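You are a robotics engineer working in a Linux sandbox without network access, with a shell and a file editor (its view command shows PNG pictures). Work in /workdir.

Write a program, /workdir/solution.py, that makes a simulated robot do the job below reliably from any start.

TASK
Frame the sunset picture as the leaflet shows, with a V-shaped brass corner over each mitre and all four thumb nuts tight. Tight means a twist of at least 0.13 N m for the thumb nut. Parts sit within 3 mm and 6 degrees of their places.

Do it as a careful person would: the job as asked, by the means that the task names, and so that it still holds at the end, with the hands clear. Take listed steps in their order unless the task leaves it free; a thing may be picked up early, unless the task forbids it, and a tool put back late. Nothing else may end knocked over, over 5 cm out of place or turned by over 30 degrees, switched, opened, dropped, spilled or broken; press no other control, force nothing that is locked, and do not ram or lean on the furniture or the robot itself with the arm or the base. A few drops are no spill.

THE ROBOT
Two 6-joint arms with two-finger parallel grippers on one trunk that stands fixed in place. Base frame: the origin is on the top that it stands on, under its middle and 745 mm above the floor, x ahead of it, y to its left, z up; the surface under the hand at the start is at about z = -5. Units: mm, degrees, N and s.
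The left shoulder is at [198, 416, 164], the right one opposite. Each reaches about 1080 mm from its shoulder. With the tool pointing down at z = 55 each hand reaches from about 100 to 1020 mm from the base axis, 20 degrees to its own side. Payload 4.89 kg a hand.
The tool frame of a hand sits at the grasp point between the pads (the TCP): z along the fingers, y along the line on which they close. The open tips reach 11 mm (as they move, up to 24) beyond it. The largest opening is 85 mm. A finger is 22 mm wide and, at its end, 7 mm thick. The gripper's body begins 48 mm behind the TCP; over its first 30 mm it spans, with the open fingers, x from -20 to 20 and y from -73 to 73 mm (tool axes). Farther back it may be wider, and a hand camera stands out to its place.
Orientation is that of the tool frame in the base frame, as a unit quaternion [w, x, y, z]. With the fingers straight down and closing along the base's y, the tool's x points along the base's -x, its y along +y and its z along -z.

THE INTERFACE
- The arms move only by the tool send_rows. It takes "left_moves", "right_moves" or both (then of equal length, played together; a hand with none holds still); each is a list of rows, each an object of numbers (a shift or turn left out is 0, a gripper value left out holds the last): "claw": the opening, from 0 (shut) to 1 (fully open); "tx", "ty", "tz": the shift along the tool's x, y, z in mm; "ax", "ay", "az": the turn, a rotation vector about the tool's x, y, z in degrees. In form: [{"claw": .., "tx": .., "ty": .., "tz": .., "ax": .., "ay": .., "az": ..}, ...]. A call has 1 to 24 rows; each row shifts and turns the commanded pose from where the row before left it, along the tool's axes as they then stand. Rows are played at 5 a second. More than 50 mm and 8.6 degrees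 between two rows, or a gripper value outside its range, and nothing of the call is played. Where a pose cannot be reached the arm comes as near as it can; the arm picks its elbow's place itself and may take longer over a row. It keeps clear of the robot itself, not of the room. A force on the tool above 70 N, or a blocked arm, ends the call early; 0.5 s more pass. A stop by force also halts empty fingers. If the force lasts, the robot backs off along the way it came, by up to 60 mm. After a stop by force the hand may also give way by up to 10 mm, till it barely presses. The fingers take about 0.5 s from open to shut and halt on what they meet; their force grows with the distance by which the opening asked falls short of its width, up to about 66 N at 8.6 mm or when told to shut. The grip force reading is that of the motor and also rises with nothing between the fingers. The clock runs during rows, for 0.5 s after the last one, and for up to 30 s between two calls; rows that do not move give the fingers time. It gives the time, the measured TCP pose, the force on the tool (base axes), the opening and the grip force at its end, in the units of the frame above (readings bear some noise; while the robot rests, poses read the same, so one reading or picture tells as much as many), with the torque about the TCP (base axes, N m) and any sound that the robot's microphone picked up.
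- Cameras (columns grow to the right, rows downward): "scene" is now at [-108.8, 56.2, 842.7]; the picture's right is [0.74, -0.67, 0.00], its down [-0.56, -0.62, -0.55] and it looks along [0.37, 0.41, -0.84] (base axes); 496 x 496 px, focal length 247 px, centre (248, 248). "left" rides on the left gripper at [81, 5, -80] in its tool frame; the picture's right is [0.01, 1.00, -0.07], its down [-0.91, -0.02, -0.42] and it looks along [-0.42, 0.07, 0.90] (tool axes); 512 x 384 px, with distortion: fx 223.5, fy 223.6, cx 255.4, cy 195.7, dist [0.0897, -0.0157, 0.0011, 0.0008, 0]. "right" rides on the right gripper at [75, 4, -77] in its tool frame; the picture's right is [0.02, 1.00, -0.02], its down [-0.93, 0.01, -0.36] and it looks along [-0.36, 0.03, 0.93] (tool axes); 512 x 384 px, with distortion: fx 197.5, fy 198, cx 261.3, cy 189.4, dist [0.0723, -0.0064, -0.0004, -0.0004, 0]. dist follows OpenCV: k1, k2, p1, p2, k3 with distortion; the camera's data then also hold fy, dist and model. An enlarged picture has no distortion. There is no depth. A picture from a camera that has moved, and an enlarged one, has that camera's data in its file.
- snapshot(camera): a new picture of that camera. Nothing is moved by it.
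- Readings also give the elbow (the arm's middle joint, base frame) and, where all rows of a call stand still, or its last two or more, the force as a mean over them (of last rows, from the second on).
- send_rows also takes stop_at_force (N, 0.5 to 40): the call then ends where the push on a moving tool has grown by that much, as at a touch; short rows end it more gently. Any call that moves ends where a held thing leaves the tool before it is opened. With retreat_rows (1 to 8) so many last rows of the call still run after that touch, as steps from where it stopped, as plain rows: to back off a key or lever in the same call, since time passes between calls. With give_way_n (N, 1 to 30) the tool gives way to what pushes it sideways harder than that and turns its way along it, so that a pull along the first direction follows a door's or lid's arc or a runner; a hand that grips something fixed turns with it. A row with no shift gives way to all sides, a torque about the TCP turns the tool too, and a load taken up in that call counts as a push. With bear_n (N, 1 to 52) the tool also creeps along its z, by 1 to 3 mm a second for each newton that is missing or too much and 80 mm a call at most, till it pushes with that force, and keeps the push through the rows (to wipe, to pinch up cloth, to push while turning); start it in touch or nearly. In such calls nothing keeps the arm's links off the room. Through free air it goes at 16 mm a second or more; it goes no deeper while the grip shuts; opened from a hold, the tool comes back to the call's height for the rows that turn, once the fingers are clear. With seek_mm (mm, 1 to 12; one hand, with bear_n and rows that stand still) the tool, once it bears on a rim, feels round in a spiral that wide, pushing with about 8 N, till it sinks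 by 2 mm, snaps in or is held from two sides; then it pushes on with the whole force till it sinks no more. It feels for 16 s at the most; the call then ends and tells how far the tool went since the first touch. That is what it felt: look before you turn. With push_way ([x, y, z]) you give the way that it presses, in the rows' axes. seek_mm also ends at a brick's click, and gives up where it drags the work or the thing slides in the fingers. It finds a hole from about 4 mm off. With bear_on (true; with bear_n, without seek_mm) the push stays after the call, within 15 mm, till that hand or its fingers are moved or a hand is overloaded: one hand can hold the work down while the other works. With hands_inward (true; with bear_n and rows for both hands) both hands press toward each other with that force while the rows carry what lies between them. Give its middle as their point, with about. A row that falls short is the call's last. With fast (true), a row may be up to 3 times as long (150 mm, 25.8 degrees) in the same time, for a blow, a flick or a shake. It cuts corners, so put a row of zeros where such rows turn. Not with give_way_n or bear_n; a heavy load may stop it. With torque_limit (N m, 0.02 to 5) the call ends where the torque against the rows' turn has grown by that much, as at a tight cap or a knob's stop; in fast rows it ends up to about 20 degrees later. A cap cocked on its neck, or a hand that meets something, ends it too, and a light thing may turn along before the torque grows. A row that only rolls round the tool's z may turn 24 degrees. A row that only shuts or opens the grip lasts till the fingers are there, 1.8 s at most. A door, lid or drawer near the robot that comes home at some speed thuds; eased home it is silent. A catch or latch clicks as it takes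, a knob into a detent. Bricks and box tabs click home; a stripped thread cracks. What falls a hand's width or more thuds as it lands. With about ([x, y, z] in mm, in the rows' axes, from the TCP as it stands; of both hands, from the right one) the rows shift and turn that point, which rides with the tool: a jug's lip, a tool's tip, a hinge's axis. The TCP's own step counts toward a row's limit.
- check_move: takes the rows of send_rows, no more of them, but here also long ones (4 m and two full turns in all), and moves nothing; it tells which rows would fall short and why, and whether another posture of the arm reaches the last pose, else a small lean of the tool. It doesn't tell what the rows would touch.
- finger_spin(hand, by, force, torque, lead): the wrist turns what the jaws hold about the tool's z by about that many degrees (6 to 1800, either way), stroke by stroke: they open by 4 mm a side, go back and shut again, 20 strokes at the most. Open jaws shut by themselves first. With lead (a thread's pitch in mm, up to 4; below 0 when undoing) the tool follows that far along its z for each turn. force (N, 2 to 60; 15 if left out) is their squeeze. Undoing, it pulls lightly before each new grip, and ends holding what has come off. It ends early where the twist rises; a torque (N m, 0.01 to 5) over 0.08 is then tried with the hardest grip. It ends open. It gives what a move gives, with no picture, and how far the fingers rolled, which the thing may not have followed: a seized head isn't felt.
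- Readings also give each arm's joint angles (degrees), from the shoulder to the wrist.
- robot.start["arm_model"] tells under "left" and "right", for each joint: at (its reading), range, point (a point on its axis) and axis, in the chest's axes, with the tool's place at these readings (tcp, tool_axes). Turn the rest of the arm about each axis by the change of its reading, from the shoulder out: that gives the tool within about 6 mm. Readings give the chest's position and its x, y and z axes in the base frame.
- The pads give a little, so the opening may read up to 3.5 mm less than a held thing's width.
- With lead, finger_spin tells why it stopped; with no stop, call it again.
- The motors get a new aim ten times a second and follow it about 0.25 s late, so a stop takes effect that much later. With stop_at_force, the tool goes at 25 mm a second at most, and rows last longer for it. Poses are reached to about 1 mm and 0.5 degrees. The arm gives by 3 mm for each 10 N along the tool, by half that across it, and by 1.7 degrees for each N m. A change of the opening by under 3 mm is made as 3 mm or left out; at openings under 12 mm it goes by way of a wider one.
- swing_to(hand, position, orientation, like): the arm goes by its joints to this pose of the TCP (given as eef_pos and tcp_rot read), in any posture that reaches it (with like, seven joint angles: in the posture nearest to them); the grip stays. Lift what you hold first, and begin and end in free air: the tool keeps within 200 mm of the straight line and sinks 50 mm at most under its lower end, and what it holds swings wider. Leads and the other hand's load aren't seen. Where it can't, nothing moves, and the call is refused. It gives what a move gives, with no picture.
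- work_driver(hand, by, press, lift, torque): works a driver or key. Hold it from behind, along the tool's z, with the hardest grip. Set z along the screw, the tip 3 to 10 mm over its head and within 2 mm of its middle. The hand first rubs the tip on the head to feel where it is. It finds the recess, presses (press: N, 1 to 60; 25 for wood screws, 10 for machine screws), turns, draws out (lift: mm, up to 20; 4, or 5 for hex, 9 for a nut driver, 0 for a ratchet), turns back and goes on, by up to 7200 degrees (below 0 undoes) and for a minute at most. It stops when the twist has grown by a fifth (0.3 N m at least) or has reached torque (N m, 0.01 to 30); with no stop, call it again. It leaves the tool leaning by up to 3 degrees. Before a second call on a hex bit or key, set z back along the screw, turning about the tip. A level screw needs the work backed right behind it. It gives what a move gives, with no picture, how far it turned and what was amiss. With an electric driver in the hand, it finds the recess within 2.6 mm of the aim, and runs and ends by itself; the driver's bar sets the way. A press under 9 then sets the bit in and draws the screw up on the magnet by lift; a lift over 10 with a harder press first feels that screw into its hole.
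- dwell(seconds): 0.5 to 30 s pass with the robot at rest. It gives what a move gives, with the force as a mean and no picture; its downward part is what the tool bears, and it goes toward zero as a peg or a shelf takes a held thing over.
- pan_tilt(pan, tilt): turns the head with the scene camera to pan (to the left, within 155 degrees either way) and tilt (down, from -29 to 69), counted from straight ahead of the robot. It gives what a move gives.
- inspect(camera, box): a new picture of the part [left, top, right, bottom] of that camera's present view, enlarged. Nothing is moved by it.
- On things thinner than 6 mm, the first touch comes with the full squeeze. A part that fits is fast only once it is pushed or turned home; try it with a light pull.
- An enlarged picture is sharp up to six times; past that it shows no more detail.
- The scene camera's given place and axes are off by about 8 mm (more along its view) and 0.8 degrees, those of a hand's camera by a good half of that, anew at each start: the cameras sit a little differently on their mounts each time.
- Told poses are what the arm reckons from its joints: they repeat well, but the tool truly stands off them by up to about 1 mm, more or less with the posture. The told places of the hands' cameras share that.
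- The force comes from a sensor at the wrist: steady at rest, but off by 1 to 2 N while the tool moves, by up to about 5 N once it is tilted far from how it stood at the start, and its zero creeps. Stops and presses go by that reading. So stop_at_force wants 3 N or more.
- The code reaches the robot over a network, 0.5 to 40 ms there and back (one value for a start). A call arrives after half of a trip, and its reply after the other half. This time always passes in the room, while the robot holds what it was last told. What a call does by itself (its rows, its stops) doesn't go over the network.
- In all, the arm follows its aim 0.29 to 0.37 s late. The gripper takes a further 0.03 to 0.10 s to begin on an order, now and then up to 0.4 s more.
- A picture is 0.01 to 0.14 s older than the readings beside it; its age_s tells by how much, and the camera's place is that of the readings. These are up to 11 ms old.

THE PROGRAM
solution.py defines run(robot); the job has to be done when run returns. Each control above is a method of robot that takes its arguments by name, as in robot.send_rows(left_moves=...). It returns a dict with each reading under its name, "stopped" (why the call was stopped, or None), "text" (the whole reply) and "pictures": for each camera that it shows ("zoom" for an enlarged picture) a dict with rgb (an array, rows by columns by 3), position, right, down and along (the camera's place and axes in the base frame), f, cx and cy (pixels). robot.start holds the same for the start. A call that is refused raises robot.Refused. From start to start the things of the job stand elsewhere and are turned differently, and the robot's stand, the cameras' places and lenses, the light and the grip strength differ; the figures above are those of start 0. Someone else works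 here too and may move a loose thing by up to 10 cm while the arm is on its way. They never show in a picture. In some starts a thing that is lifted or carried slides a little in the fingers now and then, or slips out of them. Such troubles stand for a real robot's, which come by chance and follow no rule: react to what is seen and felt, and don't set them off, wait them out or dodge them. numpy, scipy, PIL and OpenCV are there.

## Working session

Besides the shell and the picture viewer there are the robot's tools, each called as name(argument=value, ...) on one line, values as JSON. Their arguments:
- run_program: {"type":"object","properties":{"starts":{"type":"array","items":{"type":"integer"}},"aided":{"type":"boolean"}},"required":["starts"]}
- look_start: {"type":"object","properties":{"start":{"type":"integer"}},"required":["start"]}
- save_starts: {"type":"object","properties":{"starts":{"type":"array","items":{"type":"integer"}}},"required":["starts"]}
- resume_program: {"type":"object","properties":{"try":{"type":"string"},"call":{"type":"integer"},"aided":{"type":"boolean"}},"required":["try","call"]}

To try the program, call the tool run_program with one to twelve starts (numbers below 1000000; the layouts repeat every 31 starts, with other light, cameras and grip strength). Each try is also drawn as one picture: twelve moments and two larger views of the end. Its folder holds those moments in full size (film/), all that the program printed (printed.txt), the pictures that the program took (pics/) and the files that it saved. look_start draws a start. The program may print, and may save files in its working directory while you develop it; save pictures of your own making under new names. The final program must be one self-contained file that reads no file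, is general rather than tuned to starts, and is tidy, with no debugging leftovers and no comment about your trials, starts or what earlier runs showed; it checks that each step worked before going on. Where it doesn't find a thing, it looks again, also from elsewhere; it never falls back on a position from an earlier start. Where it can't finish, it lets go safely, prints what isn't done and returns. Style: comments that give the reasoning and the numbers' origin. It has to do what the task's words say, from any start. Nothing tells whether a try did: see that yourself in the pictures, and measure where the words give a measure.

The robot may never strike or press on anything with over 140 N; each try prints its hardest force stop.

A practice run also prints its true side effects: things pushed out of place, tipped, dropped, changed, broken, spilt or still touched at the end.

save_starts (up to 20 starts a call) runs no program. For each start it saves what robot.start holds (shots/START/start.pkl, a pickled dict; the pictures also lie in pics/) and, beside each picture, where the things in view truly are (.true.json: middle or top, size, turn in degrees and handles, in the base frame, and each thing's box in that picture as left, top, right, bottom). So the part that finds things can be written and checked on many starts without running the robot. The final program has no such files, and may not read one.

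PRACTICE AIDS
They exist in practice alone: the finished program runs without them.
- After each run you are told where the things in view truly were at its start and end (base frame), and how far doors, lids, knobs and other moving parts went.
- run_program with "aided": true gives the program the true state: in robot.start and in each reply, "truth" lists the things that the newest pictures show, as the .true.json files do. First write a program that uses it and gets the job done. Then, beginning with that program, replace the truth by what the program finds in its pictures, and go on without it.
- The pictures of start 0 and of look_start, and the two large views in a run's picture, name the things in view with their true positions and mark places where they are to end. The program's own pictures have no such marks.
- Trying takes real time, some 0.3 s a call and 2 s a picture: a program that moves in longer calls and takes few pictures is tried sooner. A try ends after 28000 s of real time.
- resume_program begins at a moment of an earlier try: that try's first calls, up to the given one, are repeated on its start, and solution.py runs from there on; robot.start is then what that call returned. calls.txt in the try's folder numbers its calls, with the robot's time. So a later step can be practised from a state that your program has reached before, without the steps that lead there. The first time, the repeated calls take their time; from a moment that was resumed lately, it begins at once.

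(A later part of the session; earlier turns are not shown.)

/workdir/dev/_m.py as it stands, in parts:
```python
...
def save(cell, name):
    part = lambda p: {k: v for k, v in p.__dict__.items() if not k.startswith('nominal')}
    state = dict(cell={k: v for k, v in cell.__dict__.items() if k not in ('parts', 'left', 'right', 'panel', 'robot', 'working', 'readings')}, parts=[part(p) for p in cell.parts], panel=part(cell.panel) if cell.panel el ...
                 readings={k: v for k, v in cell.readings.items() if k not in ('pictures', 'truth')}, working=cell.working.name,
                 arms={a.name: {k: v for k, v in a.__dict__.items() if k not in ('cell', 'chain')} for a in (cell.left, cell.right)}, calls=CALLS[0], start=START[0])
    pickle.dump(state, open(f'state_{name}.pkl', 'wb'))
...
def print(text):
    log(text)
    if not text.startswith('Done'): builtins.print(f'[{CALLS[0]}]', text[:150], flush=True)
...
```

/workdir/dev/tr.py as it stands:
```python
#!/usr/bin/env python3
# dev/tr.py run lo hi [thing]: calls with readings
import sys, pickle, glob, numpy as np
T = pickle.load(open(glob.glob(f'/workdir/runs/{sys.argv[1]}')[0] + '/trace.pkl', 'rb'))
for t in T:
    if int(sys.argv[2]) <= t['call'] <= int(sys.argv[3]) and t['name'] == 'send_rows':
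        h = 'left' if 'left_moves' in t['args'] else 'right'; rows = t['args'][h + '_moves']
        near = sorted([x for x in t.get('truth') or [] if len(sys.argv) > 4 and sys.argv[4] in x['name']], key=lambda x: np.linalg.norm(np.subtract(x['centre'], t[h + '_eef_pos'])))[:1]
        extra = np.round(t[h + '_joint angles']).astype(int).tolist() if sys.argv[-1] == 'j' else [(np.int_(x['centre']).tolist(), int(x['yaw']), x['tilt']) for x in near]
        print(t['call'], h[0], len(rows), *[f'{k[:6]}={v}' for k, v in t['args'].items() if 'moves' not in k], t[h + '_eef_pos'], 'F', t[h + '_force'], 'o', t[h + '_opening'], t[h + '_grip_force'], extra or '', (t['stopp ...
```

```bash
cd /workdir && cat src/a_head.py src/b_arm.py src/e_cell.py
```

```text
"""Frames the sunset picture as the leaflet shows it.

The leaflet's order: picture (face up), spacer, window mount and pane between the back panel's pins, the four rails
onto the pins, a brass corner over each mitre, a thumb nut on each stud.

Units are mm, degrees, N and N m. A pose is a 4 x 4 matrix in the base frame.
"""
import contextlib
import copy
import functools
import itertools

import cv2
import numpy as np
from scipy.ndimage import gaussian_filter1d, maximum_filter
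from scipy.optimize import least_squares
from scipy.spatial.transform import Rotation


class Trouble(Exception):
    """A step did not work out; the text says how."""


class Blocked(Trouble):
    """An arm has stopped short."""


class Slipped(Trouble):
    """What a hand held has left it."""


class NoWay(Trouble):
    """An arm cannot get to a pose; it has not moved."""


# ---------------------------------------------------------------------------------------------------------------------
# Poses

def turn(axis, degrees):
    """The pose that turns about the x, y or z axis."""
    pose = np.eye(4)
    i, j = {'x': (1, 2), 'y': (2, 0), 'z': (0, 1)}[axis]
    c, s = np.cos(np.radians(degrees)), np.sin(np.radians(degrees))
    pose[i, i], pose[i, j], pose[j, i], pose[j, j] = c, -s, s, c
    return pose


def shift(x=0.0, y=0.0, z=0.0):
    pose = np.eye(4)
    pose[:3, 3] = x, y, z
    return pose


def motion(six):
    """The pose of a shift (first three numbers) and a rotation vector in degrees (last three)."""
    pose = shift(*six[:3])
    pose[:3, :3] = cv2.Rodrigues(np.radians(np.asarray(six[3:], float)))[0]
    return pose


def six_of(pose):
    return np.r_[pose[:3, 3], np.degrees(Rotation.from_matrix(pose[:3, :3]).as_rotvec())]


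def inverse(pose):
    back = np.eye(4)
    back[:3, :3] = pose[:3, :3].T
    back[:3, 3] = -back[:3, :3] @ pose[:3, 3]
    return back


def apply(pose, points):
    return np.asarray(points, float) @ pose[:3, :3].T + pose[:3, 3]


def yaw_of(pose):
    return np.degrees(np.arctan2(pose[1, 0], pose[0, 0]))


def tilt_of(pose):
    return np.degrees(np.arccos(min(1.0, abs(pose[2, 2]))))


def lying(x, y, z, yaw):
    return shift(x, y, z) @ turn('z', yaw)


def apart(a, b):
    """Distance and angle between two poses."""
    six = six_of(inverse(a) @ b)
    return np.linalg.norm(six[:3]), np.linalg.norm(six[3:])


def between(a, b, share):
    return a @ motion(share * six_of(inverse(a) @ b))


def unit(vector):
    return vector / np.maximum(np.linalg.norm(vector, axis=-1, keepdims=True), 1e-9)


def box_corners(low, high):
    return np.array(list(itertools.product(*zip(low, high))), float)


DOWN = turn('y', 180)  # the tool pointing down, its camera on the -x side


# ---------------------------------------------------------------------------------------------------------------------
# The arms

LANDING = np.array([0.3, 0.3, 0.3, 0.1, 0.1, 0.1])  # the scatter of the pose read about the pose commanded
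NOTHING = np.zeros((0, 3))
TIPS = (11.0, 7.0)  # half the size of the shut finger tips, along the tool's x and y


def tip_reach(opening):
    """How far the finger tips reach beyond the TCP: they swing on 57 mm links, from 11 mm (open) to 24 mm (shut)."""
    return np.sqrt(57.15 ** 2 - (opening / 2 - 4.9) ** 2) - 32.7


class Chain:
    """An arm's kinematics from robot.start['arm_model'], and its links as rows of spheres."""

    def __init__(self, model, chest):
        used = [i for i, axis in enumerate(model['axis']) if np.any(axis)]
        self.used = used
        self.at = np.array(model['at'])[used]
        self.range = np.array(model['range'])[used]
        self.points = apply(chest, model['point'])[used]
        self.axes = unit(np.array(model['axis'])[used] @ chest[:3, :3].T)
        u, _, vt = np.linalg.svd(np.array(model['tool_axes']).T)
        self.tool = shift(*model['tcp'])
        self.tool[:3, :3] = u @ vt
        self.tool = chest @ self.tool
        self.base = self.points[0]
        self.roll_sign = np.sign(self.axes[5] @ self.tool[:3, 2])
        # The joint housings and tubes, with radii as the scene camera shows them.
        base, shoulder, elbow, wrist1, wrist2, flange = self.points
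        side = unit(shoulder - base)
        wrist3 = flange - 100 * self.tool[:3, 2]
        tubes = [(0, base - [0, 0, 100], base + [0, 0, 20], 66), (0, base, shoulder + 20 * side, 62),
                 (1, shoulder, elbow + 131 * side, 52), (2, elbow + 150 * side, elbow, 58), (2, elbow, wrist1, 42),
                 (3, wrist1 - 20 * side, wrist2, 42), (4, wrist2, wrist3, 42),
                 (5, wrist3 - 20 * self.tool[:3, 2], flange + 35 * self.tool[:3, 2], 42)]
        balls = [(link, a + share * (b - a), radius) for link, a, b, radius in tubes
                 for share in np.linspace(0, 1, 2 + int(np.linalg.norm(b - a) / radius))]
        # The knuckles (73 mm to either side) and the hand camera on its bracket.
        hand = [((0, y, z), 22) for y in (-50, -25, 0, 25, 50) for z in (-75, -50)]
        hand += [((x, y, z), 24) for x, z in ((55, -115), (84, -100)) for y in (-10, 15)]
        balls += [(5, apply(self.tool, point), radius) for point, radius in hand]
        self.link, self.centres, self.radii = (np.array(column) for column in zip(*balls))
        self.swings = np.linalg.norm((self.centres - base)[:, :2], axis=1) > 1

    def links(self, joints):
        poses, pose = [], np.eye(4)
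        for point, axis, angle in zip(self.points, self.axes, np.radians(joints - self.at)):
            step = np.eye(4)
            step[:3, :3] = cv2.Rodrigues(axis * angle)[0]
            step[:3, 3] = point - step[:3, :3] @ point
            pose = pose @ step
            poses.append(pose)
        return np.array(poses)

    def forward(self, joints):
        return self.links(joints)[-1] @ self.tool

    def spheres(self, joints):
        poses = self.links(joints)[self.link]
        return np.einsum('nij,nj->ni', poses[:, :3, :3], self.centres) + poses[:, :3, 3]

    def follow(self, pose, joints):
        """The joint angles for a pose, by damped Newton steps from nearby ones; None where it is out of reach."""
        joints = np.array(joints, float)
        for _ in range(30):
            links = self.links(joints)
            tool = links[-1] @ self.tool
            error = np.r_[pose[:3, 3] - tool[:3, 3], 200 * cv2.Rodrigues(pose[:3, :3] @ tool[:3, :3].T)[0].ravel()]
            if np.linalg.norm(error) < 0.02:
                return joints
            axes = np.einsum('nij,nj->ni', links[:, :3, :3], self.axes)
            points = np.einsum('nij,nj->ni', links[:, :3, :3], self.points) + links[:, :3, 3]
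            jacobian = np.c_[np.cross(axes, tool[:3, 3] - points), 200 * axes].T
            step = np.degrees(np.linalg.solve(jacobian.T @ jacobian + 10 * np.eye(6), jacobian.T @ error))
            joints += step * min(1, 25 / np.abs(step).max())
        return None

    def solve(self, pose):
        """The joint angles for a pose with the elbow up and the wrist over the tool, or None."""
        joints = np.array([0, 0, 100, 100, 90, 0.0])
        wrist = pose[:3, 3] - 242 * pose[:3, 2] - self.base
        here = self.forward(joints)[:3, 3] - self.base
        swing = np.degrees(np.arctan2(wrist[1], wrist[0]) - np.arctan2(here[1], here[0]))
        joints[0] = (swing * self.axes[0, 2] + 180) % 360 - 180
        joints[5] = self.roll_sign * yaw_of(inverse(self.forward(joints)) @ pose)
        joints = self.follow(pose, joints)
        if joints is None:
            return None
        joints[5] = (joints[5] + 180) % 360 - 180
        return joints if self.slack(joints) > 0 else None

    def slack(self, joints):
        """Degrees to the nearest joint limit, less a margin. A stretched elbow and a flat wrist count as limits, and
        so do the angles at which check_move has the arm meet itself: 159 at the elbow, -58 at the shoulder."""
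        limits = np.minimum(joints - self.range[:, 0], self.range[:, 1] - joints).min() - 4
        return min(limits, joints[2] - 25, 70 - abs(joints[4] - 90), 2 * (158 - joints[2]), joints[1] + 55)


class Arm:
    """One arm: its last readings, the pose last commanded (rows count from that one) and what it holds."""

    def __init__(self, cell, name):
        start = cell.robot.start
        chest = shift(*start['chest position'])
        chest[:3, :3] = np.array(start['chest axes']).T
        self.cell, self.name = cell, name
        self.chain = Chain(start['arm_model'][name], chest)
        self.aim, self.doubt = self.pose, np.diag(LANDING ** 2)
        self.parking = self.joints
        self.held = self.hold = self.source = None  # the part in the fingers, the tool's pose on it, and where it lay
        self.barred = []  # joint angles at which the robot would not let the arm go on
        self.lowered = False  # whether the fingers are down among things
        self.mounts = []  # the camera's told pose on the tool, once for each picture
        self.camera_error = np.zeros(6)
        self.calibrated = False
        self.note_mount(start['pictures'][name])

    def reading(self, what):
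        return self.cell.readings[f'{self.name}_{what}']

    @property
    def pose(self):
        w, x, y, z = self.reading('tcp_rot')
        pose = shift(*self.reading('eef_pos'))
        pose[:3, :3] = Rotation.from_quat([x, y, z, w]).as_matrix()
        return pose

    @property
    def joints(self):
        return np.array(self.reading('joint angles'))[self.chain.used]

    @property
    def force(self):
        return np.array(self.reading('force'))

    @property
    def torque(self):
        return np.array(self.reading('wrist_torque'))

    @property
    def opening(self):
        return self.reading('opening')

    @property
    def load(self):
        """Points on what the hand holds, in the tool frame."""
        return apply(inverse(self.hold), self.held.hull()) if self.held else NOTHING

    def note_mount(self, data):
        self.mounts.append(inverse(self.pose) @ told_pose(data))

    @property
    def mount(self):
        """The told pose of the camera on the tool. The mean evens out the rounding of the tool's quaternion."""
        first = self.mounts[0]
        return first @ motion(np.median([six_of(inverse(first) @ mount) for mount in self.mounts], axis=0))

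    def rows(self, poses):
        """Rows from the commanded pose through these poses, and where they end. A step too long for a row is split.

        Rows are rounded to 0.1 mm and degrees, so each one takes up what the rounding of the last has left over."""
        rows, here = [], self.aim
        for pose in poses:
            distance, angle = apart(here, pose)
            count, first = int(max(distance / 49, angle / 8.3)) + 1, here
            for i in range(1, count + 1):
                step = np.round(six_of(inverse(here) @ between(first, pose, i / count)), 1)
                rows.append(dict(zip(('tx', 'ty', 'tz', 'ax', 'ay', 'az'), step.tolist())))
                here = here @ motion(step)
        return rows, here

    def send(self, rows, **options):
        """Plays rows. True if the force or torque limit that was asked for ended them; any other stop is trouble."""
        reply = self.cell.call('send_rows', **{f'{self.name}_moves': rows}, **options)
        stopped = reply['stopped'] or ''
        if 'out of reach' in reply['text']:
            self.barred.append(self.joints)
            stopped = stopped or 'a pose is out of reach'
        if stopped:
            self.reset_aim()
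        if stopped and 'asked' not in stopped:
            raise (Slipped if 'left the tool' in stopped else Blocked)(f'the {self.name} arm: {stopped}')
        return bool(stopped)

    def play(self, poses, opening=None, **options):
        """Moves through the poses, one row each. True if a touch ended the move."""
        rows, end = self.rows(poses)
        path = sum(abs(row[key]) for row in rows for key in ('tx', 'ty', 'tz'))
        if opening is not None:
            rows[0]['claw'] = float(np.clip(opening / 85, 0, 1))
        if any(self.send(rows[i:i + 24], **options) for i in range(0, len(rows), 24)):
            return True
        back = inverse(end) @ self.aim
        self.aim = end
        # The commanded pose is never told, and 0.1 degrees of error in it grow to 1 mm over a long move. So a Kalman
        # filter corrects it from each landing in free air.
        carry = np.kron(np.eye(2), back[:3, :3])
        carry[:3, 3:] = np.radians(np.cross(back[:3, 3], back[:3, :3].T).T)
        self.doubt = carry @ self.doubt @ carry.T + np.diag(LANDING ** 2) / 25
        error = six_of(inverse(self.aim) @ self.pose)
        if path > 50 and not options and np.max(np.abs(error) / LANDING) > 8:  # a stop under load has thrown it off
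            self.reset_aim()
        elif path > 2 and not options:
            gain = self.doubt @ np.linalg.inv(self.doubt + np.diag(LANDING ** 2))
            self.aim, self.doubt = self.aim @ motion(gain @ error), self.doubt - gain @ self.doubt
        return False

    def reset_aim(self):
        """After a stop the robot counts from where the tool stands."""
        self.aim, self.doubt = self.pose, np.diag(LANDING ** 2)

    def line(self, goal, step=30.0, **options):
        """Moves straight to the goal in rows of this many mm."""
        distance, angle = apart(self.aim, goal)
        count = int(max(distance / step, angle / min(8, step))) + 1
        return self.play([between(self.aim, goal, (i + 1) / count) for i in range(count)], **options)

    def rise(self, height):
        """Straight up, gently at first."""
        self.play([shift(z=height * share) @ self.aim for share in (0.06, 0.18, 0.36, 0.64, 1)])
        self.lowered = False

    def lower(self, goal, force=4.0, step=3.0):
        """Moves straight to the goal unless something is touched; the tool then barely presses on that."""
        self.lowered = True
        return self.line(goal, step, stop_at_force=force)

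    def grip(self, opening):
        self.play([self.aim], opening=opening)

    def settle(self, goal):
        """Goes to a pose in free air. The joints stick within 0.5 mm, so a poor landing is made anew from aside."""
        self.line(goal)
        for attempt in range(3):
            if np.hypot(*(inverse(goal) @ self.pose)[:2, 3]) < 0.45 + 0.1 * attempt:
                break
            self.play([goal @ shift(2, 2 - 4 * (attempt % 2), -2), goal, goal])

    def roll(self, angle, advance=0.0, **options):
        """Advances along the tool, then turns the last joint to this angle in the 24 degree rows allowed for that."""
        degrees = angle - self.chain.roll_sign * self.joints[5]
        count = int(abs(degrees) / 23.9) + 1
        step = round(degrees / count, 1)
        self.aim = self.aim @ lying(0, 0, advance, step * count)
        return self.send([{'tz': advance}] + [{'az': step}] * count, **options)

    def wiggle(self, radius, force):
        """Bears down with this force while it circles twice, as one eases a part onto pins."""
< truncated lines 359-413 >
...h."""
        return min(self.arms or [self.left], key=lambda arm: abs(np.linalg.norm(point - arm.chain.base) - 450))

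    def other(self, arm):
        return self.right if arm is self.left else self.left

    def loose(self, *kinds):
        return [part for part in self.parts if part.seat is None and part.kind in kinds]

    def seated(self, *kinds):
        return [part for part in self.parts if part.seat is not None and part.kind in kinds]

    def free_seats(self, kind):
        taken = [part.seat[:2, 3] for part in self.seated(kind)]
        return [turns for turns in seats_of(kind, self.scale)
                if not any(np.linalg.norm(turns[0][:2, 3] - place) < 20 for place in taken)]

    def set_panel(self, pose):
        self.panel.pose = pose
        for part in self.seated(*ORDER):
            part.pose = pose @ part.seat

    def unseat(self, part, reason):
        """The part will be looked for from its seat on, before any other."""
        self.parts.remove(part)
        self.parts.insert(0, part)
        part.seat = None
        self.astray.add(part.kind)
        return Trouble(f'the {part.kind} {reason}')

    def forget(self, part, reason):
        self.parts.remove(part)
        self.mistaken.append((part.kind, part.pose[:2, 3]))
        return Trouble(f'the {part.kind} {reason}')

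    # Clearance

    def leaflet_distance(self, points):
        x, y, z = np.moveaxis(apply(inverse(self.leaflet), points), -1, 0)
        slope = np.radians(LEAFLET_SLOPE)
        wedge = np.maximum.reduce([np.cos(slope) * z - np.sin(slope) * x, np.abs(y) - self.leaflet_half, z - 285])
        return np.minimum(wedge, 185 - x)  # the wall is just behind its top

    def room_distance(self, points):
        """How far points are from the leaflet, the wall behind it, the head's stand and the sheets in the rack."""
        centres, radii = (np.array(column) for column in zip(*POLE))
        distance = np.min(np.linalg.norm(points[:, None] - centres, axis=2) - radii, axis=1)
        if self.leaflet is not None:
            distance = np.minimum(distance, self.leaflet_distance(points))
            if self.slot is None:
                distance = np.minimum(distance, box_distance(apply(inverse(self.leaflet), points), *RACK_ZONE))
        for part in self.loose(*UPRIGHT):  # thickened, so that no way passes through between two of its steps
            distance = np.minimum(distance, part.distance(points) - 15) if part.stands else distance
        return distance

    def room_clearance(self, arm, joints):
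        """The rack may stand close to the base, which turns on the spot and so needs no margin."""
        return np.min((self.room_distance(arm.chain.spheres(joints)) - arm.chain.radii)[arm.chain.swings])

    def clearance(self, arm, joints, load=NOTHING, parked=False):
        """The least room that the arm, and what it holds, has to the room and to the other arm (once it is parked)."""
        centres, radii, link = arm.chain.spheres(joints), arm.chain.radii, arm.chain.link
        other = self.other(arm)
        theirs = other.chain.spheres(other.parking if parked else other.joints)
        points = apply(arm.chain.forward(joints), np.r_[load, [[0, 0, 15]]])
        least = np.where(link < 5, 50, 0.7 * radii)  # check_move has the arms meet at these gaps; 50 is safe for all

        def gap(a, a_radii, b, b_radii):
            return np.min(np.linalg.norm(a[:, None] - b, axis=2) - np.reshape(a_radii, (-1, 1)) - b_radii)

        return min(self.room_clearance(arm, joints),
                   np.min((centres[:, 2] - radii)[(link > 0) & (link < 5)]) - self.table - 55,
                   max(gap(centres, radii + 50, theirs, other.chain.radii), gap(centres, radii + least, theirs, other.chain.radii) / 4),
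                   gap(centres[link == 5], radii[link == 5], centres[link < 2], radii[link < 2]),
                   gap(points, 12, centres[link < 3], radii[link < 3]), gap(points, 0, theirs, other.chain.radii),
                   np.min(self.room_distance(points)) + 10, *(4 * np.abs(joints - stop).max() - 12 for stop in arm.barred))

    def ease(self, arm, poses, load=NOTHING):
        """How comfortable a run of poses is: its least clearance in mm or slack in thirds of a degree; 30 is plenty."""
        joints, least = arm.chain.solve(poses[0]), 30.0
        for pose in poses:
            joints = None if joints is None else arm.chain.follow(pose, joints)
            if joints is None:
                return -99.0
            least = min(least, self.clearance(arm, joints, load, parked=True), 3 * arm.chain.slack(joints))
        return least

    # Ways

    def raised(self, arm, pose, height):
        """The pose, lifted if need be till the fingers and what they hold are this high over the table."""
        lowest = apply(pose, np.r_[arm.load, [[0, 0, 24]]])[:, 2].min()
        return shift(z=max(0, self.table + height - lowest)) @ pose

    def way(self, arm, goal, height, straight, radii):
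        """Joint angles along a way: up to `height`, to within `radii` of the arm's base, across in a straight line or
        by the joints, and likewise down to the goal. None where the arm cannot follow."""
        chain = arm.chain
        tops = [self.raised(arm, pose, height) for pose in (arm.aim, goal)]
        spokes = [(pose[:3, 3] - chain.base)[:2] for pose in tops]
        ends = [shift(*unit(spoke) * np.clip(np.linalg.norm(spoke), *radii) - spoke) @ top for spoke, top in zip(spokes, tops)]
        path = [chain.follow(arm.aim, arm.joints)]

        def extend(a, b):
            distance, angle = apart(a, b)
            count = int(max(distance / 40, angle / 8)) + 1
            for i in range(count if distance + angle > 0.5 else 0):
                if path[-1] is not None:
                    path.append(chain.follow(between(a, b, (i + 1) / count), path[-1]))

        extend(arm.aim, tops[0])
        extend(tops[0], ends[0])
        if straight:
            extend(*ends)
        else:
            first, last = path[-1], chain.solve(goal)
            last = chain.follow(ends[1], last)
            if first is None or last is None:
                return None
            poses = [chain.forward(first + share * (last - first)) for share in np.linspace(0, 1, 9)]
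            length, angle = np.sum([apart(a, b) for a, b in zip(poses, poses[1:])], axis=0)
            count = int(max(length / 42, angle / 7.8)) + 1
            for share in np.arange(1, count + 1) / count:  # the joints' way may sag: keep it up
                joints = first + share * (last - first)
                path.append(chain.follow(self.raised(arm, chain.forward(joints), height), joints))
        extend(ends[1], tops[1])
        extend(tops[1], goal)
        return None if any(joints is None or chain.slack(joints) < -3 for joints in path[1:]) else path

    def travel(self, arm, goal, opening=None):
        """Takes the lowest way to the goal that keeps 20 mm clear of everything, or as clear as its ends are."""
        last = arm.chain.solve(goal)
        if last is None:
            raise NoWay(f'the {arm.name} arm does not reach {goal[:3, 3].round()}')
        half = (arm.opening if opening is None else opening) / 2 + 7
        load = np.r_[arm.load, [[0, -half, 15], [0, half, 15]]]
        wanted = min(20, self.clearance(arm, arm.joints, load) - 2, self.clearance(arm, last, load) - 2)
        ways = []
        for height, radii, straight in WAYS:
            path = self.way(arm, goal, max(height, self.carry), straight, radii)
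            if path is None:
                continue
            gap = min((self.clearance(arm, a + share * (b - a), load)
                       for a, b in zip(path, path[1:]) for share in (1 / 3, 2 / 3, 1)), default=wanted)
            if gap >= min(2 * wanted, wanted, 3):
                ways.append((gap, [arm.chain.forward(joints) for joints in path[1:-1]] + [goal]))
            if gap >= wanted:
                break
        if not ways:
            raise NoWay(f'the {arm.name} arm finds no clear way to {goal[:3, 3].round()}')
        poses = max(ways, key=lambda way: way[0])[1]
        if arm.held:  # start and stop gently with a part in the hand
            poses = [between(arm.aim, poses[0], 0.3), *poses[:-1], between(([arm.aim] + poses)[-2], goal, 0.7), goal]
        start = arm.aim
        try:
            arm.play(poses, opening)
            if np.linalg.norm(arm.force) > 15:
                raise Blocked(f'the {arm.name} hand has met something')
        except Blocked:  # back off along the way, or every new way would start in the same touch
            reached = np.argmin([sum(apart(arm.pose, pose)) for pose in poses])
            arm.play([start, *poses][reached::-1][:3])
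            raise
        if max(apart(arm.aim, goal)) > 1:
            arm.line(goal)
        distance, angle = apart(arm.pose, goal)
        if distance > 6 or angle > 3:
            raise Trouble(f'the {arm.name} arm ended {distance:.0f} mm and {angle:.0f} degrees off its aim')

    def draw_in(self, arm):
        """Back toward its base and up, without any swing: the one move that is safe before the room is known."""
        away = unit((arm.aim[:3, 3] - arm.chain.base)[:2])
        goal = lying(*(arm.chain.base[:2] + PARKED[0] * away), PARKED[1], yaw_of(arm.aim @ DOWN)) @ DOWN
        arm.line(arm.chain.forward(np.r_[arm.joints[0], arm.chain.solve(goal)[1:]]), 45, opening=85)
        arm.parking = arm.joints

    def choose_parking(self):
        """An arm waits drawn in, and swung outward as far as the wall and the sheets in the rack let it: 120 degrees
        take even its shoulder, which sticks out sideways, out of the other arm's way."""
        for arm, side in ((self.left, 1), (self.right, -1)):
            def is_free(joints):
                centres, radii = arm.chain.spheres(joints), arm.chain.radii
                return np.min(self.leaflet_distance(centres) - radii) > 110 and self.room_clearance(arm, joints) > 20

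            sweep = [arm.chain.solve(lying(*arm.chain.base[:2], PARKED[1], side * swing) @ shift(x=PARKED[0]) @ DOWN)
                     for swing in range(-20, 125, 5)]
            for arm.parking in itertools.takewhile(is_free, itertools.dropwhile(lambda joints: not is_free(joints), sweep)):
                pass

    def park(self, arm):
        if np.abs(arm.joints - arm.parking).max() > 3:
            self.travel(arm, arm.chain.forward(arm.parking), opening=85)

    def change_to(self, arm):
        self.park(self.other(arm))
        self.working = arm

    def heading(self, arm, point):
        """The yaw at which the hand's camera is on the side of the arm's own base."""
        return np.degrees(np.arctan2(*(point - arm.chain.base)[1::-1]))

    # Pictures

    def arm_bodies(self, looking=None):
        """The arms, what they hold and the head's stand as small convex bodies, to mask them in pictures."""
        ball = unit(np.array([p for p in itertools.product((-1, 0, 1), repeat=3) if any(p)], float))[::2]
        spheres, grippers = POLE[:14], []
        for arm in (self.left, self.right):
            keep = arm.chain.link < (5 if arm is looking else 6)
            spheres += zip(arm.chain.spheres(arm.joints)[keep], arm.chain.radii[keep])
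            grippers += gripper_bodies(arm.pose, arm.opening)
            if arm.held:
                grippers += Part(arm.held.kind, arm.pose @ inverse(arm.hold), self.scale).bodies()
        return [centre + 1.15 * radius * np.r_[ball, -ball] for centre, radius in spheres] + grippers

    def overview(self, point):
        """The head camera's picture toward a point."""
        self.call('pan_tilt', pan=round(np.degrees(np.arctan2(point[1], point[0] + 150))), tilt=55)
        self.call('dwell', seconds=0.5)
        return Picture(self.call('snapshot', camera='scene')['pictures']['scene'], hidden=self.arm_bodies())

    def look(self, arm):
        arm.play([arm.aim])  # a picture is older than the readings, so the arm has to have stood a moment
        data = self.call('snapshot', camera=arm.name)['pictures'][arm.name]
        arm.note_mount(data)
        return Picture(data, arm.camera_error, gripper_bodies(arm.pose, arm.opening))

    def enlarge(self, arm, picture, points, margin):
        """An enlarged picture of where these points lie in one just taken, with a margin in mm round them."""
        points = np.reshape(points, (-1, 1, 3)) + box_corners((-margin, -margin, 0), (margin, margin, 0))
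        pixels = np.clip(picture.project(points.reshape(-1, 3))[0], 0, picture.size - 1)
        low, high = pixels.min(0), pixels.max(0)
        half = np.clip(((high - low + 16) / picture.size).max(), 1 / 6, 1) * picture.size / 2  # sharp up to 6 times
        middle = np.clip((low + high) / 2, half, picture.size - half)
        box = np.r_[middle - half, middle + half].astype(int).tolist()
        return Picture(self.call('inspect', camera=arm.name, box=box)['pictures']['zoom'], arm.camera_error, picture.hidden)

    def in_sight(self, arm, tool, point):
        """False if an arm would stand between the hand's camera and the point."""
        ray = np.linspace((tool @ arm.mount)[:3, 3], point, 20)[:, None]
        other = self.other(arm)
        return all((np.linalg.norm(ray - chain.spheres(joints), axis=2) > chain.radii)[:, chain.link < 4].all()
                   for chain, joints in ((arm.chain, arm.chain.solve(tool)), (other.chain, other.joints)))

    def view(self, arm, point, height, directions=None):
        """A list with one picture of a point, taken this high over it from the first of the directions (yaw, lean) that
        leaves the arm room; empty if none does. The point shows 10 degrees over the middle, since the fingers take up
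        the picture's lower part. At a lean of 15 degrees it is straight below the camera."""
        if arm is not self.working:
            self.change_to(arm)
        if directions is None:
            yaw = self.heading(arm, point) + 70 * self.attempt
            directions = directions_of(yaw + np.array([0, 180, -90, 90, -45, 45]), (12, -5, 28, -22, 45))
        for room, (yaw, lean) in itertools.product((20, 4), directions):
            tool = turn('z', yaw) @ turn('y', lean) @ DOWN
            camera = tool @ arm.mount
            sight = camera[:3, :3] @ [0, -0.174, 0.985]
            pose = shift(*(point - camera[:3, 3] + sight * height / sight[2])) @ tool
            if self.ease(arm, [pose], arm.load) > room and self.in_sight(arm, pose, point):
                try:
                    self.travel(arm, pose, opening=None if arm.held else 85)
                except NoWay:
                    continue
                picture = self.look(arm)
                picture.hidden = self.arm_bodies(arm)
                return [picture]
        return []


def directions_of(yaws, leans):
    return [(yaw, lean) for lean in leans for yaw in yaws]
```

```bash
cd /workdir && cat src/g_survey.py src/z_main.py; sed -n 58,90p runs/052_start420/calls.txt | cut -c1-260
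```

```text
# ---------------------------------------------------------------------------------------------------------------------
# Looking round, and measuring the panel and the hand cameras against each other

def find_leaflet(cell):
    """Finds the leaflet roughly, from high up and close to the left arm's base, where nothing can be in the way."""
    arm = cell.left
    for each in (cell.left, cell.right):
        cell.draw_in(each)
    pictures = [Picture(cell.call('snapshot', camera='scene')['pictures']['scene'], hidden=cell.arm_bodies())]
    for azimuth in np.array([20, -35]) - 10 * cell.attempt:
        cell.travel(arm, lying(*arm.chain.base[:2], PARKED[1], azimuth) @ shift(x=PARKED[0]) @ turn('y', -15) @ DOWN)
        pictures.append(cell.look(arm))
        pictures[-1].hidden = cell.arm_bodies(arm)
    places = leaflet_places(cell, pictures)
    log('leaflet', places[0][0], P(places[0][1]))
    if not places or places[0][0] < 0.3:  # look-alikes reach 0.27
        raise Trouble('the leaflet is not in sight')
    cell.leaflet = places[0][1]
    cell.choose_parking()


def survey(cell):
    """Pictures of the whole mat from a row of places 420 mm up. Each survey takes another row, to see behind things."""
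    x, aside = ((-230, 0), (-370, 90), (-200, -70))[cell.surveys % 3]
    cell.surveys += 1
    pictures, yaw = [], yaw_of(cell.leaflet)
    for y in range(-380, 600, 235):
        point = apply(cell.leaflet, [x, y + aside, 0])
        arm = cell.handiest(point)
        cell.change_to(arm)
        heading = cell.heading(arm, point)  # the picture's long side goes across the mat; far places are seen at a slant
        pictures += cell.view(arm, point, 420, directions_of((yaw + 90, yaw - 90), (10, -8))
                              + directions_of((heading, heading + 180, yaw + 90, yaw - 90), (0, -12, 25, -25, -35)))
    return pictures + [cell.overview(point)]


def get_ready(cell):
    """Finds leaflet and panel, calibrates the left camera, and notes where the parts are."""
    if cell.leaflet is None:
        find_leaflet(cell)
    pictures = survey(cell)
    for _, pose in leaflet_places(cell, pictures)[:1]:
        pose, half, share = fit_leaflet(pictures, pose)
        log('leaflet', P(pose), half, share)
        if share > 0.6:
            cell.leaflet, cell.leaflet_half = pose, half + 5
    panels = []
    for cell.scale in (0.94, 1.0, 1.06):  # kits differ in size by some percent
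        panels += [(mark, Part('panel', pose, cell.scale)) for mark, pose in candidates(cell, pictures, 'panel')[:1]]
    if not panels or best_first(panels)[0][0] < 0.15:
        raise Trouble('the back panel is not in sight')
    cell.panel = best_first(panels)[0][1]
    cell.scale = cell.panel.scale
    calibrate(cell, cell.left)
    for picture in pictures[:-1]:  # the last one is the head's
        picture.pose = picture.told @ motion(cell.left.camera_error)
    take_stock(cell, pictures)
    if cell.attempt < 3 and clear_of_base(cell, cell.panel):
        find_panel_again(cell, cell.working)


def call_in_right(cell):
    """The right camera is measured now, while the panel is still bare. If that hand can't get there, it isn't used."""
    if np.linalg.norm((cell.panel.pose[:3, 3] - cell.right.chain.base)[:2]) < 880 and cell.attempt < 3:
        if cell.attempt:
            cell.change_to(cell.left)
            find_panel_again(cell, cell.left)
        cell.change_to(cell.right)
        calibrate(cell, cell.right)


def take_stock(cell, pictures):
    """Replaces what was known of the loose parts by what these pictures show."""
    cell.parts = cell.seated(*ORDER) + cell.loose('pane')
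    if not cell.seated('picture'):
        found = picture_candidates(cell, pictures)
        if not found:
            raise Trouble('the picture is not in sight')
        log('   seen picture', P(found[0][1]), found[0][0])
        note_picture(cell, found[0][1])
    cell.carry = CARRY
    for kind in LOOKS:
        if kind in ORDER and kind not in UPRIGHT and cell.free_seats(kind):
            cell.parts += [part for _, part in detect(cell, pictures, kind)[:len(cell.free_seats(kind))]]


def note_picture(cell, pose):
    """The pane hardly shows. Until the rack has been seen whole, the arms reckon with one on either side."""
    cell.parts = [part for part in cell.parts if part.kind not in ('picture', 'pane')]
    cell.parts += [Part(kind, pose @ shift(z=side * SLOT_GAP * cell.scale), cell.scale)
                   for kind, side in (('picture', 0), ('pane', -1), ('pane', 1))]
    cell.slot = pose[:3, 3]
    cell.choose_parking()


def frame_outline(cell):
    """The edges that show where the panel is, in its frame: its own, and those of the parts that cover them."""
    outline = cell.panel.outline
    for sheet in [part for part in cell.seated('picture', *BAR) if part.done][-1:]:  # it has play, so it counts for less
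        outline += sheet.outline[::2].moved(sheet.seat)
    for rail in cell.seated(*RAIL_HALF):
        outline = outline[apply(inverse(rail.seat), outline.points)[:, 1] < -RAIL_IN * cell.scale - 8]
    for rail in cell.seated(*RAIL_HALF):  # without their mitres; the sheets keep them at the outer end of their play
        edges = rail.outline
        outline += edges[(np.abs(edges.outward[:, 1]) > 0.99) | (edges.wall[:, 2] == 0)].moved(rail.seat @ shift(y=0.4))
    for corner in cell.seated('corner'):  # seen at a slant, it hides the rails' edges beside it too
        outline = outline[corner.distance(apply(cell.panel.pose, outline.points), axes=2) > 11]
        outline += corner.outline.moved(corner.seat)
    return outline


def calibrate(cell, arm):
    """Finds how the hand's camera truly sits, together with the panel's pose and, the first time, its height and scale.

    Turned views fix the camera's place across the tool, leaning ones its place along it, near and far ones the scale."""
    centre, carry, pictures = cell.panel.pose[:3, 3], cell.carry, []
    for yaw, lean, height in ((0, 8, 400), (-90, 10, 190), (0, 12, 190), (0, -15, 220), (0, 35, 220), (90, 35, 220),
                              (90, -15, 220), (90, 10, 190), (170, 10, 200)):
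        yaws = cell.heading(arm, centre) + yaw + np.array([0, -20, 20, 180])
        pictures += cell.view(arm, centre, height, directions_of(yaws, (lean, lean / 2)))
        if pictures:
            cell.carry = CARRY  # from the first view on, the hand stays over the panel
    cell.carry = carry
    if len(pictures) < 4:
        raise Trouble(f'the {arm.name} arm reaches too few views of the panel')
    first = not cell.other(arm).calibrated
    nominal, guess = cell.panel.nominal, cell.panel.pose

    def outline_at(numbers):
        return nominal.scaled(numbers[10], numbers[11]).moved(guess @ lying(*numbers[6:10]))

    def camera_at(picture, numbers):
        return picture.told @ motion(numbers[:6])

    spread = [5, 5, 5, 0.5, 0.5, 0.5, 8, 8, 6 if first else 0.3, 3, 0.03 if first else 1e-4, 0.05]
    numbers, share = fit_edges(pictures, outline_at, [0] * 10 + [cell.scale, 0], spread, (16, 10, 6, 4, 2, 1.2, 1), camera_at)
    log('calibration', arm.name, len(pictures), numbers, share)
    if share < 0.7:
        raise Trouble(f'the {arm.name} camera could not be measured against the panel')
    arm.calibrated = True
    higher = feel(cell, guess @ lying(*numbers[6:10])) if first else np.nan
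    if abs(higher) < 4:  # the height is seen to within 2 mm, and felt to within 0.3
        numbers[8], spread[8] = numbers[8] + higher, 0.01
        numbers, _ = fit_edges(pictures, outline_at, numbers, spread, (3, 1.5, 1), camera_at)
        log('refit', numbers, _)
    arm.camera_error = numbers[:6]
    if first:
        cell.scale = cell.panel.scale = numbers[10]
        cell.set_panel(guess @ lying(*numbers[6:10]))
        cell.table = cell.leaflet[2, 3] = cell.panel.pose[2, 3] - PANEL[2] * cell.scale


def measure_panel(cell, pictures, guess, reaches, least=0.62):
    """Fits the frame's edges; True if enough of them fit. A panel that has slid along two sides still fits by half."""
    nuts = [body for nut in cell.seated('nut') for body in Part('nut', guess @ nut.seat, cell.scale).bodies()]
    pose, share = fit_pose(pictures, frame_outline(cell), guess, reaches[0] * np.array([0.7, 0.7, 1e-4, 1e-4, 1e-4, 0.3]),
                           reaches, hidden=nuts, tolerance=0.7 * reaches[-1])
    log('panel', six_of(inverse(cell.panel.pose) @ pose)[[0, 1, 5]], share)
    if share > least:
        cell.set_panel(pose)
    return share > least


def find_panel_again(cell, arm):
    old, outline = cell.panel.pose, frame_outline(cell)[::3]
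    pictures, found = cell.view(arm, old[:3, 3], 330), []
    for pose in [old] + [pose for _, pose in candidates(cell, pictures, 'panel', old[:3, 3])[:4]]:
        pose = pose @ turn('z', 180 * (apart(old, pose)[1] > 90))
        found.append(climb(pictures, outline, pose, np.diag([2, 2, 0, 0, 0, 0.7])[[5, 0, 1, 5, 0, 1]], 12))
    if not measure_panel(cell, pictures, best_first(found)[0][1], (6, 3, 2)):
        raise Trouble('the back panel is not where it was')
    return pictures

# ---------------------------------------------------------------------------------------------------------------------
# The job

ATTEMPTS = 9
STEPS = [('finding the kit', get_ready), ('measuring the right camera', call_in_right),
         ('the picture', lay_sheet, 'picture'), ('finding the pane', look_at_pane),
         ('the spacer', put_card, 'spacer'), ('the window mount', put_card, 'mount'), ('the pane', lay_sheet, 'pane'),
         *[('a long rail', put_flat, 'long rail')] * 2, *[('a short rail', put_flat, 'short rail')] * 2,
         ('bringing the studs within reach', slide_frame),
         *[('a brass corner', put_flat, 'corner')] * 4, *[('a thumb nut', screw_on)] * 4]


def carry_out(cell, name, step, *arguments):
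    """Tries a step until it works; after each failure the hand is emptied and lifted. True if it worked."""
    for cell.attempt in range(ATTEMPTS):
        try:
            step(cell, *arguments)
            print(f'Done: {name}.')
            return True
        except Trouble as trouble:
            print(f'Trouble with {name}: {trouble}.')
        for _ in range(2):  # the part may slip while it is being put back
            try:
                let_go(cell, cell.working)
                break
            except Trouble as trouble:
                print(f'Trouble letting go: {trouble}.')
    return False


def run(robot):
    cell = Cell(robot)
    for index, step in enumerate(STEPS):
        if not carry_out(cell, *step):
            print('Not done: ' + ', '.join(name for name, *_ in STEPS[index:]) + '.')
            break
    carry_out(cell, 'taking the hands clear', lambda cell: cell.park(cell.working))
58 89.5 s send_rows
59 91.2 s send_rows
60 123.0 s send_rows
61 128.6 s send_rows
62 132.9 s send_rows
63 134.8 s send_rows
64 135.8 s send_rows
65 142.6 s send_rows
66 147.0 s send_rows
67 147.8 s send_rows
68 151.6 s send_rows
69 152.5 s send_rows
70 152.5 s snapshot
71 156.7 s send_rows
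72 163.2 s send_rows
73 169.8 s send_rows
74 171.1 s send_rows
75 171.9 s send_rows
76 172.8 s send_rows
77 172.8 s snapshot
78 175.8 s send_rows
79 177.2 s send_rows
80 178.2 s send_rows
81 185.7 s send_rows
82 192.1 s send_rows
83 193.5 s send_rows
84 194.3 s send_rows
85 198.2 s send_rows
86 199.1 s send_rows
87 199.1 s snapshot
88 203.2 s send_rows
89 209.0 s send_rows
90 214.5 s send_rows
```

```bash
cd /workdir && sed -n 1,62p src/e_cell.py; python3 dev/tr.py 052_start420 56 82 j | cut -c1-220; grep -n "" runs/052_start420/printed.txt | head -8 | cut -c1-400; ls runs/052_start420 runs/052_start420/film
```

```text
# ---------------------------------------------------------------------------------------------------------------------
# The cell: what is known of the room, and moves through it. One arm works at a time while the other waits aside.

POLE = [((0, 0, z), 55) for z in (0, 40)] + [((-0.17 * z, 0, z), 40) for z in range(80, 880, 40)]  # the head's stand
PARKED = (330.0, 430.0)  # a waiting hand's distance from its base, and its height
CARRY = 68.0  # over the table; clears the finished frame, which is 53 mm high
RACK_ZONE = ((-340, 400, 0), (-90, 620, 175))  # from the leaflet's foot: kept clear of until the upright sheets are found
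WAYS = [*itertools.product((CARRY, 130, 200, 300), ((0, 2000), (340, 2000)), (True, False)),
        *itertools.product((100, 200, 300, 400), ((340, 600), (340, 480), (300, 300)), (False,))]


class Cell:
    def __init__(self, robot):
        self.robot = robot
        self.readings = dict(robot.start)
        self.left, self.right = Arm(self, 'left'), Arm(self, 'right')
        self.working = self.left
        self.table = -5.0  # as told, until it is measured
        self.scale = 1.0
        self.parts = []
        self.panel = None
        self.slot = None  # where the picture stood in the rack
        self.leaflet = None  # the pose of the middle of its foot, x toward the wall
        self.leaflet_half = 260.0  # half its width, with room for error until it is measured
        self.carry = 230.0  # the least height of a way; it clears the upright sheets until these are found
        self.surveys = 0
        self.attempt = 0  # at the present step; a new attempt looks from another side
        self.mistaken = []  # (kind, place) of what proved not to be there
        self.astray = set()  # the kinds of which a part has fallen or is missing: it may lie anywhere and anyhow
        self.lost = {}  # where a picture or pane that has fallen was last known to be
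        self.spot = None  # the clear place on the mat to which a stray part was last brought

    def call(self, name, **arguments):
        try:
            reply = getattr(self.robot, name)(**arguments)
        except self.robot.Refused as refusal:
            raise Trouble(f'{name} was refused: {refusal}') from refusal
        self.readings.update(reply)
        return reply

    @property
    def arms(self):
        """Those that can work, the one that is at work first."""
        return [arm for arm in (self.working, self.other(self.working)) if arm.calibrated]

    def handiest(self, point):
        """The arm for which a point is nearest to the middle of its reach."""
        return min(self.arms or [self.left], key=lambda arm: abs(np.linalg.norm(point - arm.chain.base) - 450))

    def other(self, arm):
        return self.right if arm is self.left else self.left

    def loose(self, *kinds):
        return [part for part in self.parts if part.seat is None and part.kind in kinds]

    def seated(self, *kinds):
        return [part for part in self.parts if part.seat is not None and part.kind in kinds]

    def free_seats(self, kind):
        taken = [part.seat[:2, 3] for part in self.seated(kind)]
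        return [turns for turns in seats_of(kind, self.scale)
57 l 14 [312.1, 171.4, 68.2] F [-0.5, 0.3, -0.5] o 0.0 74.3 [22, -7, 0, 141, 134, 90, 110] 
58 l 15 stop_a=3 [312.6, 171.1, 29.9] F [-0.8, 0.4, 0.2] o 0.0 82.5 [22, 0, 0, 144, 144, 90, 110] row 15: the force on the tool changed by as m
59 l 5 [312.8, 171.2, 69.9] F [-0.4, 0.4, -0.4] o 0.0 73.7 [22, -7, 0, 141, 134, 90, 110] 
60 l 20 [200.1, 718.7, 430.3] F [0.3, 0.3, -1.3] o 85.3 0.0 [-89, -24, 0, 96, 72, 90, -24] 
61 r 24 [594.3, -539.2, 267.3] F [-0.2, 0.4, 0.7] o 85.3 0.2 [-29, 7, 0, 94, 99, 85, 33] 
62 r 24 [541.6, -30.5, 171.2] F [0.8, -4.2, 1.0] o 85.3 0.1 [20, 18, 0, 96, 114, 74, 56] row 20: the force on the tool passed its limi
63 r 6 [607.3, -166.7, 198.3] F [0.1, 0.0, -0.4] o 85.3 0.0 [10, 17, 0, 92, 107, 85, 51] 
64 r 2 [607.1, -166.3, 198.1] F [0.6, 0.1, -0.5] o 85.3 0.0 [10, 17, 0, 92, 107, 85, 52] 
65 r 24 [331.1, -800.3, 356.3] F [0.6, 0.5, 0.2] o 85.3 0.0 [-72, -6, 0, 94, 87, 88, 11] 
66 r 14 [-107.3, -702.3, 431.2] F [0.3, 1.2, -0.5] o 85.3 0.1 [-145, -24, 0, 96, 72, 90, -25] 
67 r 1 [-105.5, -704.9, 430.2] F [0.3, 0.6, 0.5] o 85.3 0.1 [-144, -24, 0, 96, 72, 90, -24] 
68 l 15 [372.8, 185.8, 237.8] F [-1.6, 0.7, -0.1] o 85.3 0.1 [12, -12, 0, 115, 94, 83, 37] 
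69 l 1 [373.3, 186.1, 237.9] F [-1.1, 0.7, 0.1] o 85.3 0.1 [12, -12, 0, 115, 94, 83, 37] 
71 l 15 [200.0, 719.6, 429.7] F [-0.8, 0.3, -0.5] o 85.3 0.1 [-89, -24, 0, 96, 72, 90, -24] 
72 r 24 [594.8, -544.0, 268.4] F [-0.2, 0.3, -0.2] o 85.3 0.0 [-30, 7, 0, 94, 99, 84, 32] 
73 r 24 [422.3, 100.7, 120.9] F [1.3, -0.6, 0.4] o 85.3 0.1 [39, 25, 0, 93, 115, 81, 66] 
74 r 3 [358.4, 148.6, 107.2] F [3.8, -0.4, 5.0] o 85.7 2.4 [47, 26, 0, 93, 117, 81, 71] 
75 r 1 [354.2, 150.8, 106.5] F [5.1, -0.6, 7.1] o 85.7 4.9 [47, 27, 0, 93, 117, 81, 70] 
76 r 1 [354.2, 150.8, 106.5] F [5.0, -0.6, 7.1] o 85.7 4.6 [47, 27, 0, 93, 117, 81, 70] 
78 r 12 [338.1, 212.8, 103.3] F [14.7, -10.5, 10.0] o 84.7 0.2 [55, 38, 0, 73, 99, 90, -12] 
79 r 3 [334.2, 201.8, 102.1] F [0.8, 1.5, 2.8] o 85.3 0.1 [55, 37, 0, 74, 99, 90, 9] 
80 r 2 [334.3, 201.6, 102.2] F [0.7, 1.9, 3.8] o 85.3 0.0 [55, 37, 0, 74, 99, 90, 9] 
81 r 24 [602.1, -347.7, 249.9] F [0.2, 0.9, -0.4] o 85.3 0.0 [-6, 11, 0, 91, 94, 90, -1] 
82 r 24 [-39.9, -768.5, 427.7] F [0.1, 0.5, 0.1] o 85.3 0.2 [-128, -19, 0, 94, 74, 89, -22] 
1:[63] Trouble with measuring the right camera: the right arm: stopped in row 20 (right hand): the force on the tool passed its limit at 73 N (the readings a
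2:[79] Trouble with measuring the right camera: the right hand has met something.
3:[127] Trouble with the picture: the picture is not where it seemed to be.
4:[157] Trouble with the picture: the picture is not where it seemed to be.
5:[171] Trouble with the picture: the left arm finds no clear way to [-105.  706.  430.].
6:[184] Trouble with the picture: the left arm finds no clear way to [-105.  706.  430.].
7:[198] Trouble with the picture: the left arm finds no clear way to [-105.  706.  430.].
8:[211] Trouble with the picture: the left arm finds no clear way to [-105.  706.  430.].
runs/052_start420:
calls.txt
film
film.png
fits.pkl
log.txt
pics
pics.pkl
printed.txt
solution.py
state_0.pkl
state_1.pkl
state_2.pkl
trace.pkl

runs/052_start420/film:
00_0s.png
01_22s.png
02_43s.png
03_74s.png
04_123s.png
05_163s.png
06_224s.png
07_289s.png
08_354s.png
09_456s.png
10_591s.png
11_711s.png
```

View /workdir/runs/052_start420/film.png

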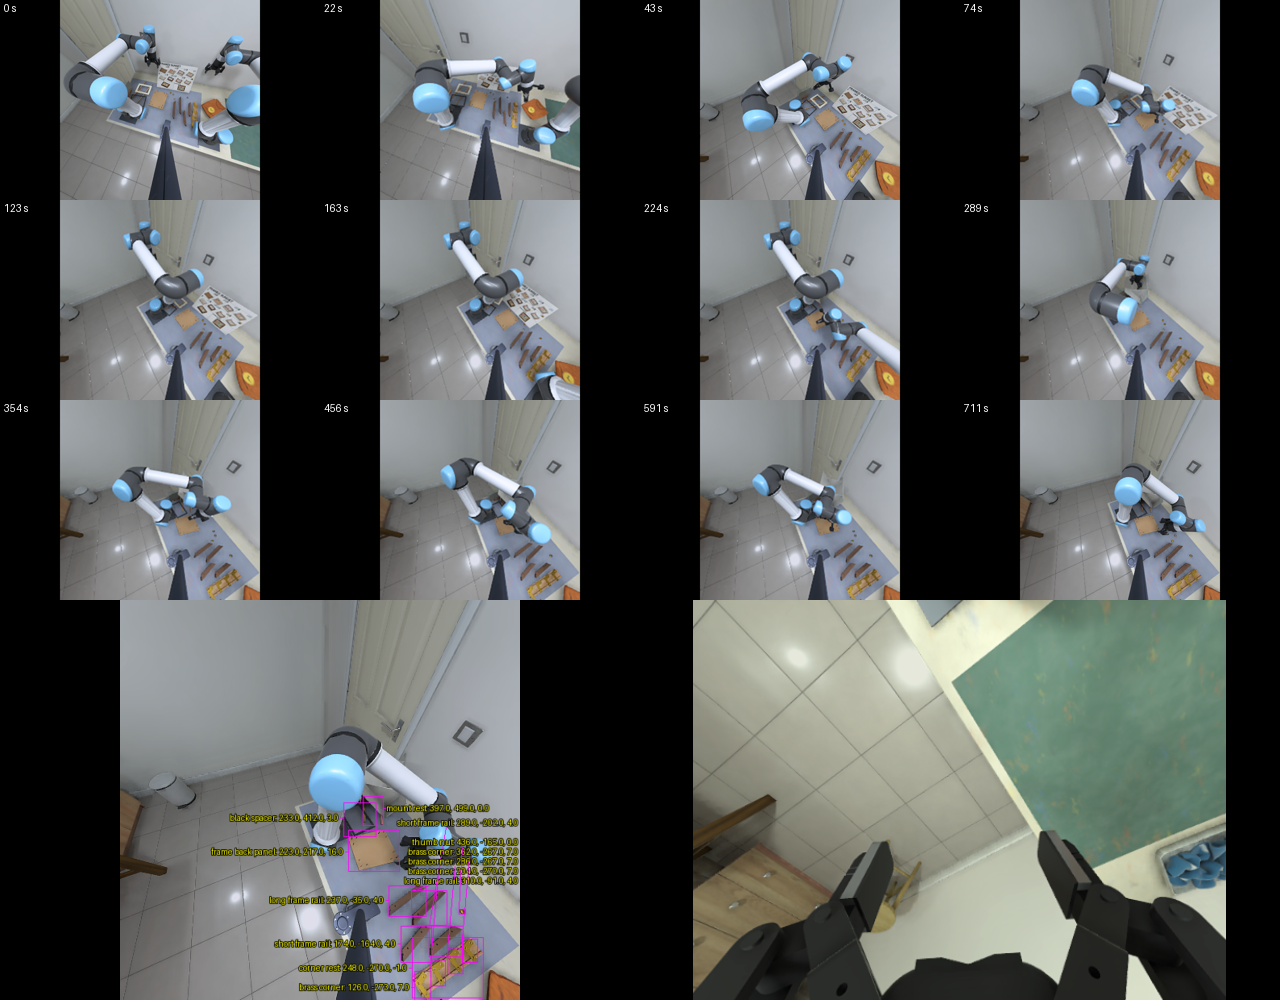

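```bash
cd /workdir && ls runs/052_start420/pics | head -40 | tr '\n' ' '; python3 - <<'E'
from PIL import Image
import glob
r='runs/052_start420/'
fs=[r+'film/05_163s.png',r+'film/06_224s.png']+sorted(glob.glob(r+'pics/*'))[0:0]
import os
ps=sorted(glob.glob(r+'pics/*.png'))
print(len(ps))
E
cat dev/mm.py | head -30
```

```text
000_left.json 000_left.png 000_right.json 000_right.png 000_scene.json 000_scene.png 003_scene.json 003_scene.png 006_left.json 006_left.png 010_left.json 010_left.png 017_left.json 017_left.png 020_left.json 020_left.png 024_left.json 024_left.png 028_left.json 028_left.png 032_left.json 032_left.png 035_scene.json 035_scene.png 039_left.json 039_left.png 042_left.json 042_left.png 046_left.json 046_left.png 049_left.json 049_left.png 053_left.json 053_left.png 056_left.json 056_left.png 060_left.json 060_left.png 063_left.json 063_left.png 71
#!/usr/bin/env python3
# dev/mm.py RUN start:call start:call ... [-c cols -s scale]: montage across tries -> dev/m.png
import sys, pickle, cv2, numpy as np, glob
a = sys.argv[1:]; cols, sc = 3, 0.8
if '-c' in a: i = a.index('-c'); cols = int(a[i+1]); del a[i:i+2]
if '-s' in a: i = a.index('-s'); sc = float(a[i+1]); del a[i:i+2]
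ims, last = [], None
for item in a[1:]:
    s, calls = item.split(':')
    pics = pickle.load(open(glob.glob(f'/workdir/runs/{a[0]}_start{s}')[0] + '/pics.pkl', 'rb'))
    for c in calls.split(','):
        p = min(pics, key=lambda p: abs(p['call'] - int(c)))
        im = cv2.imdecode(p['rgb'], 1)[..., ::-1].copy(); im = cv2.resize(im, (int(512*sc), int(384*sc)), interpolation=cv2.INTER_AREA)
        cv2.putText(im, f"{s}:{p['call']}", (3, 14), 0, .5, (0, 255, 255), 1); ims.append(im)
cols = min(cols, len(ims))
while len(ims) % cols: ims.append(ims[0]*0)
cv2.imwrite('/workdir/dev/m.png', np.vstack([np.hstack(ims[i:i+cols]) for i in range(0, len(ims), cols)]))
```

```bash
cd /workdir && python3 dev/mm.py 052 420:20,70,77,87 -c 2 -s 1 && python3 - <<'E'
from PIL import Image
r='runs/052_start420/'
a=Image.open('dev/m.png'); b=Image.open(r+'film/05_163s.png'); c=Image.open(r+'film/06_224s.png')
print(b.size)
b=b.resize((512,int(512*b.size[1]/b.size[0]))); c=c.resize(b.size)
o=Image.new('RGB',(1024,a.size[1]+b.size[1])); o.paste(a,(0,0)); o.paste(b,(0,a.size[1])); o.paste(c,(512,a.size[1])); o.save('dev/m.png')
E
```

```text
(640, 400)
```

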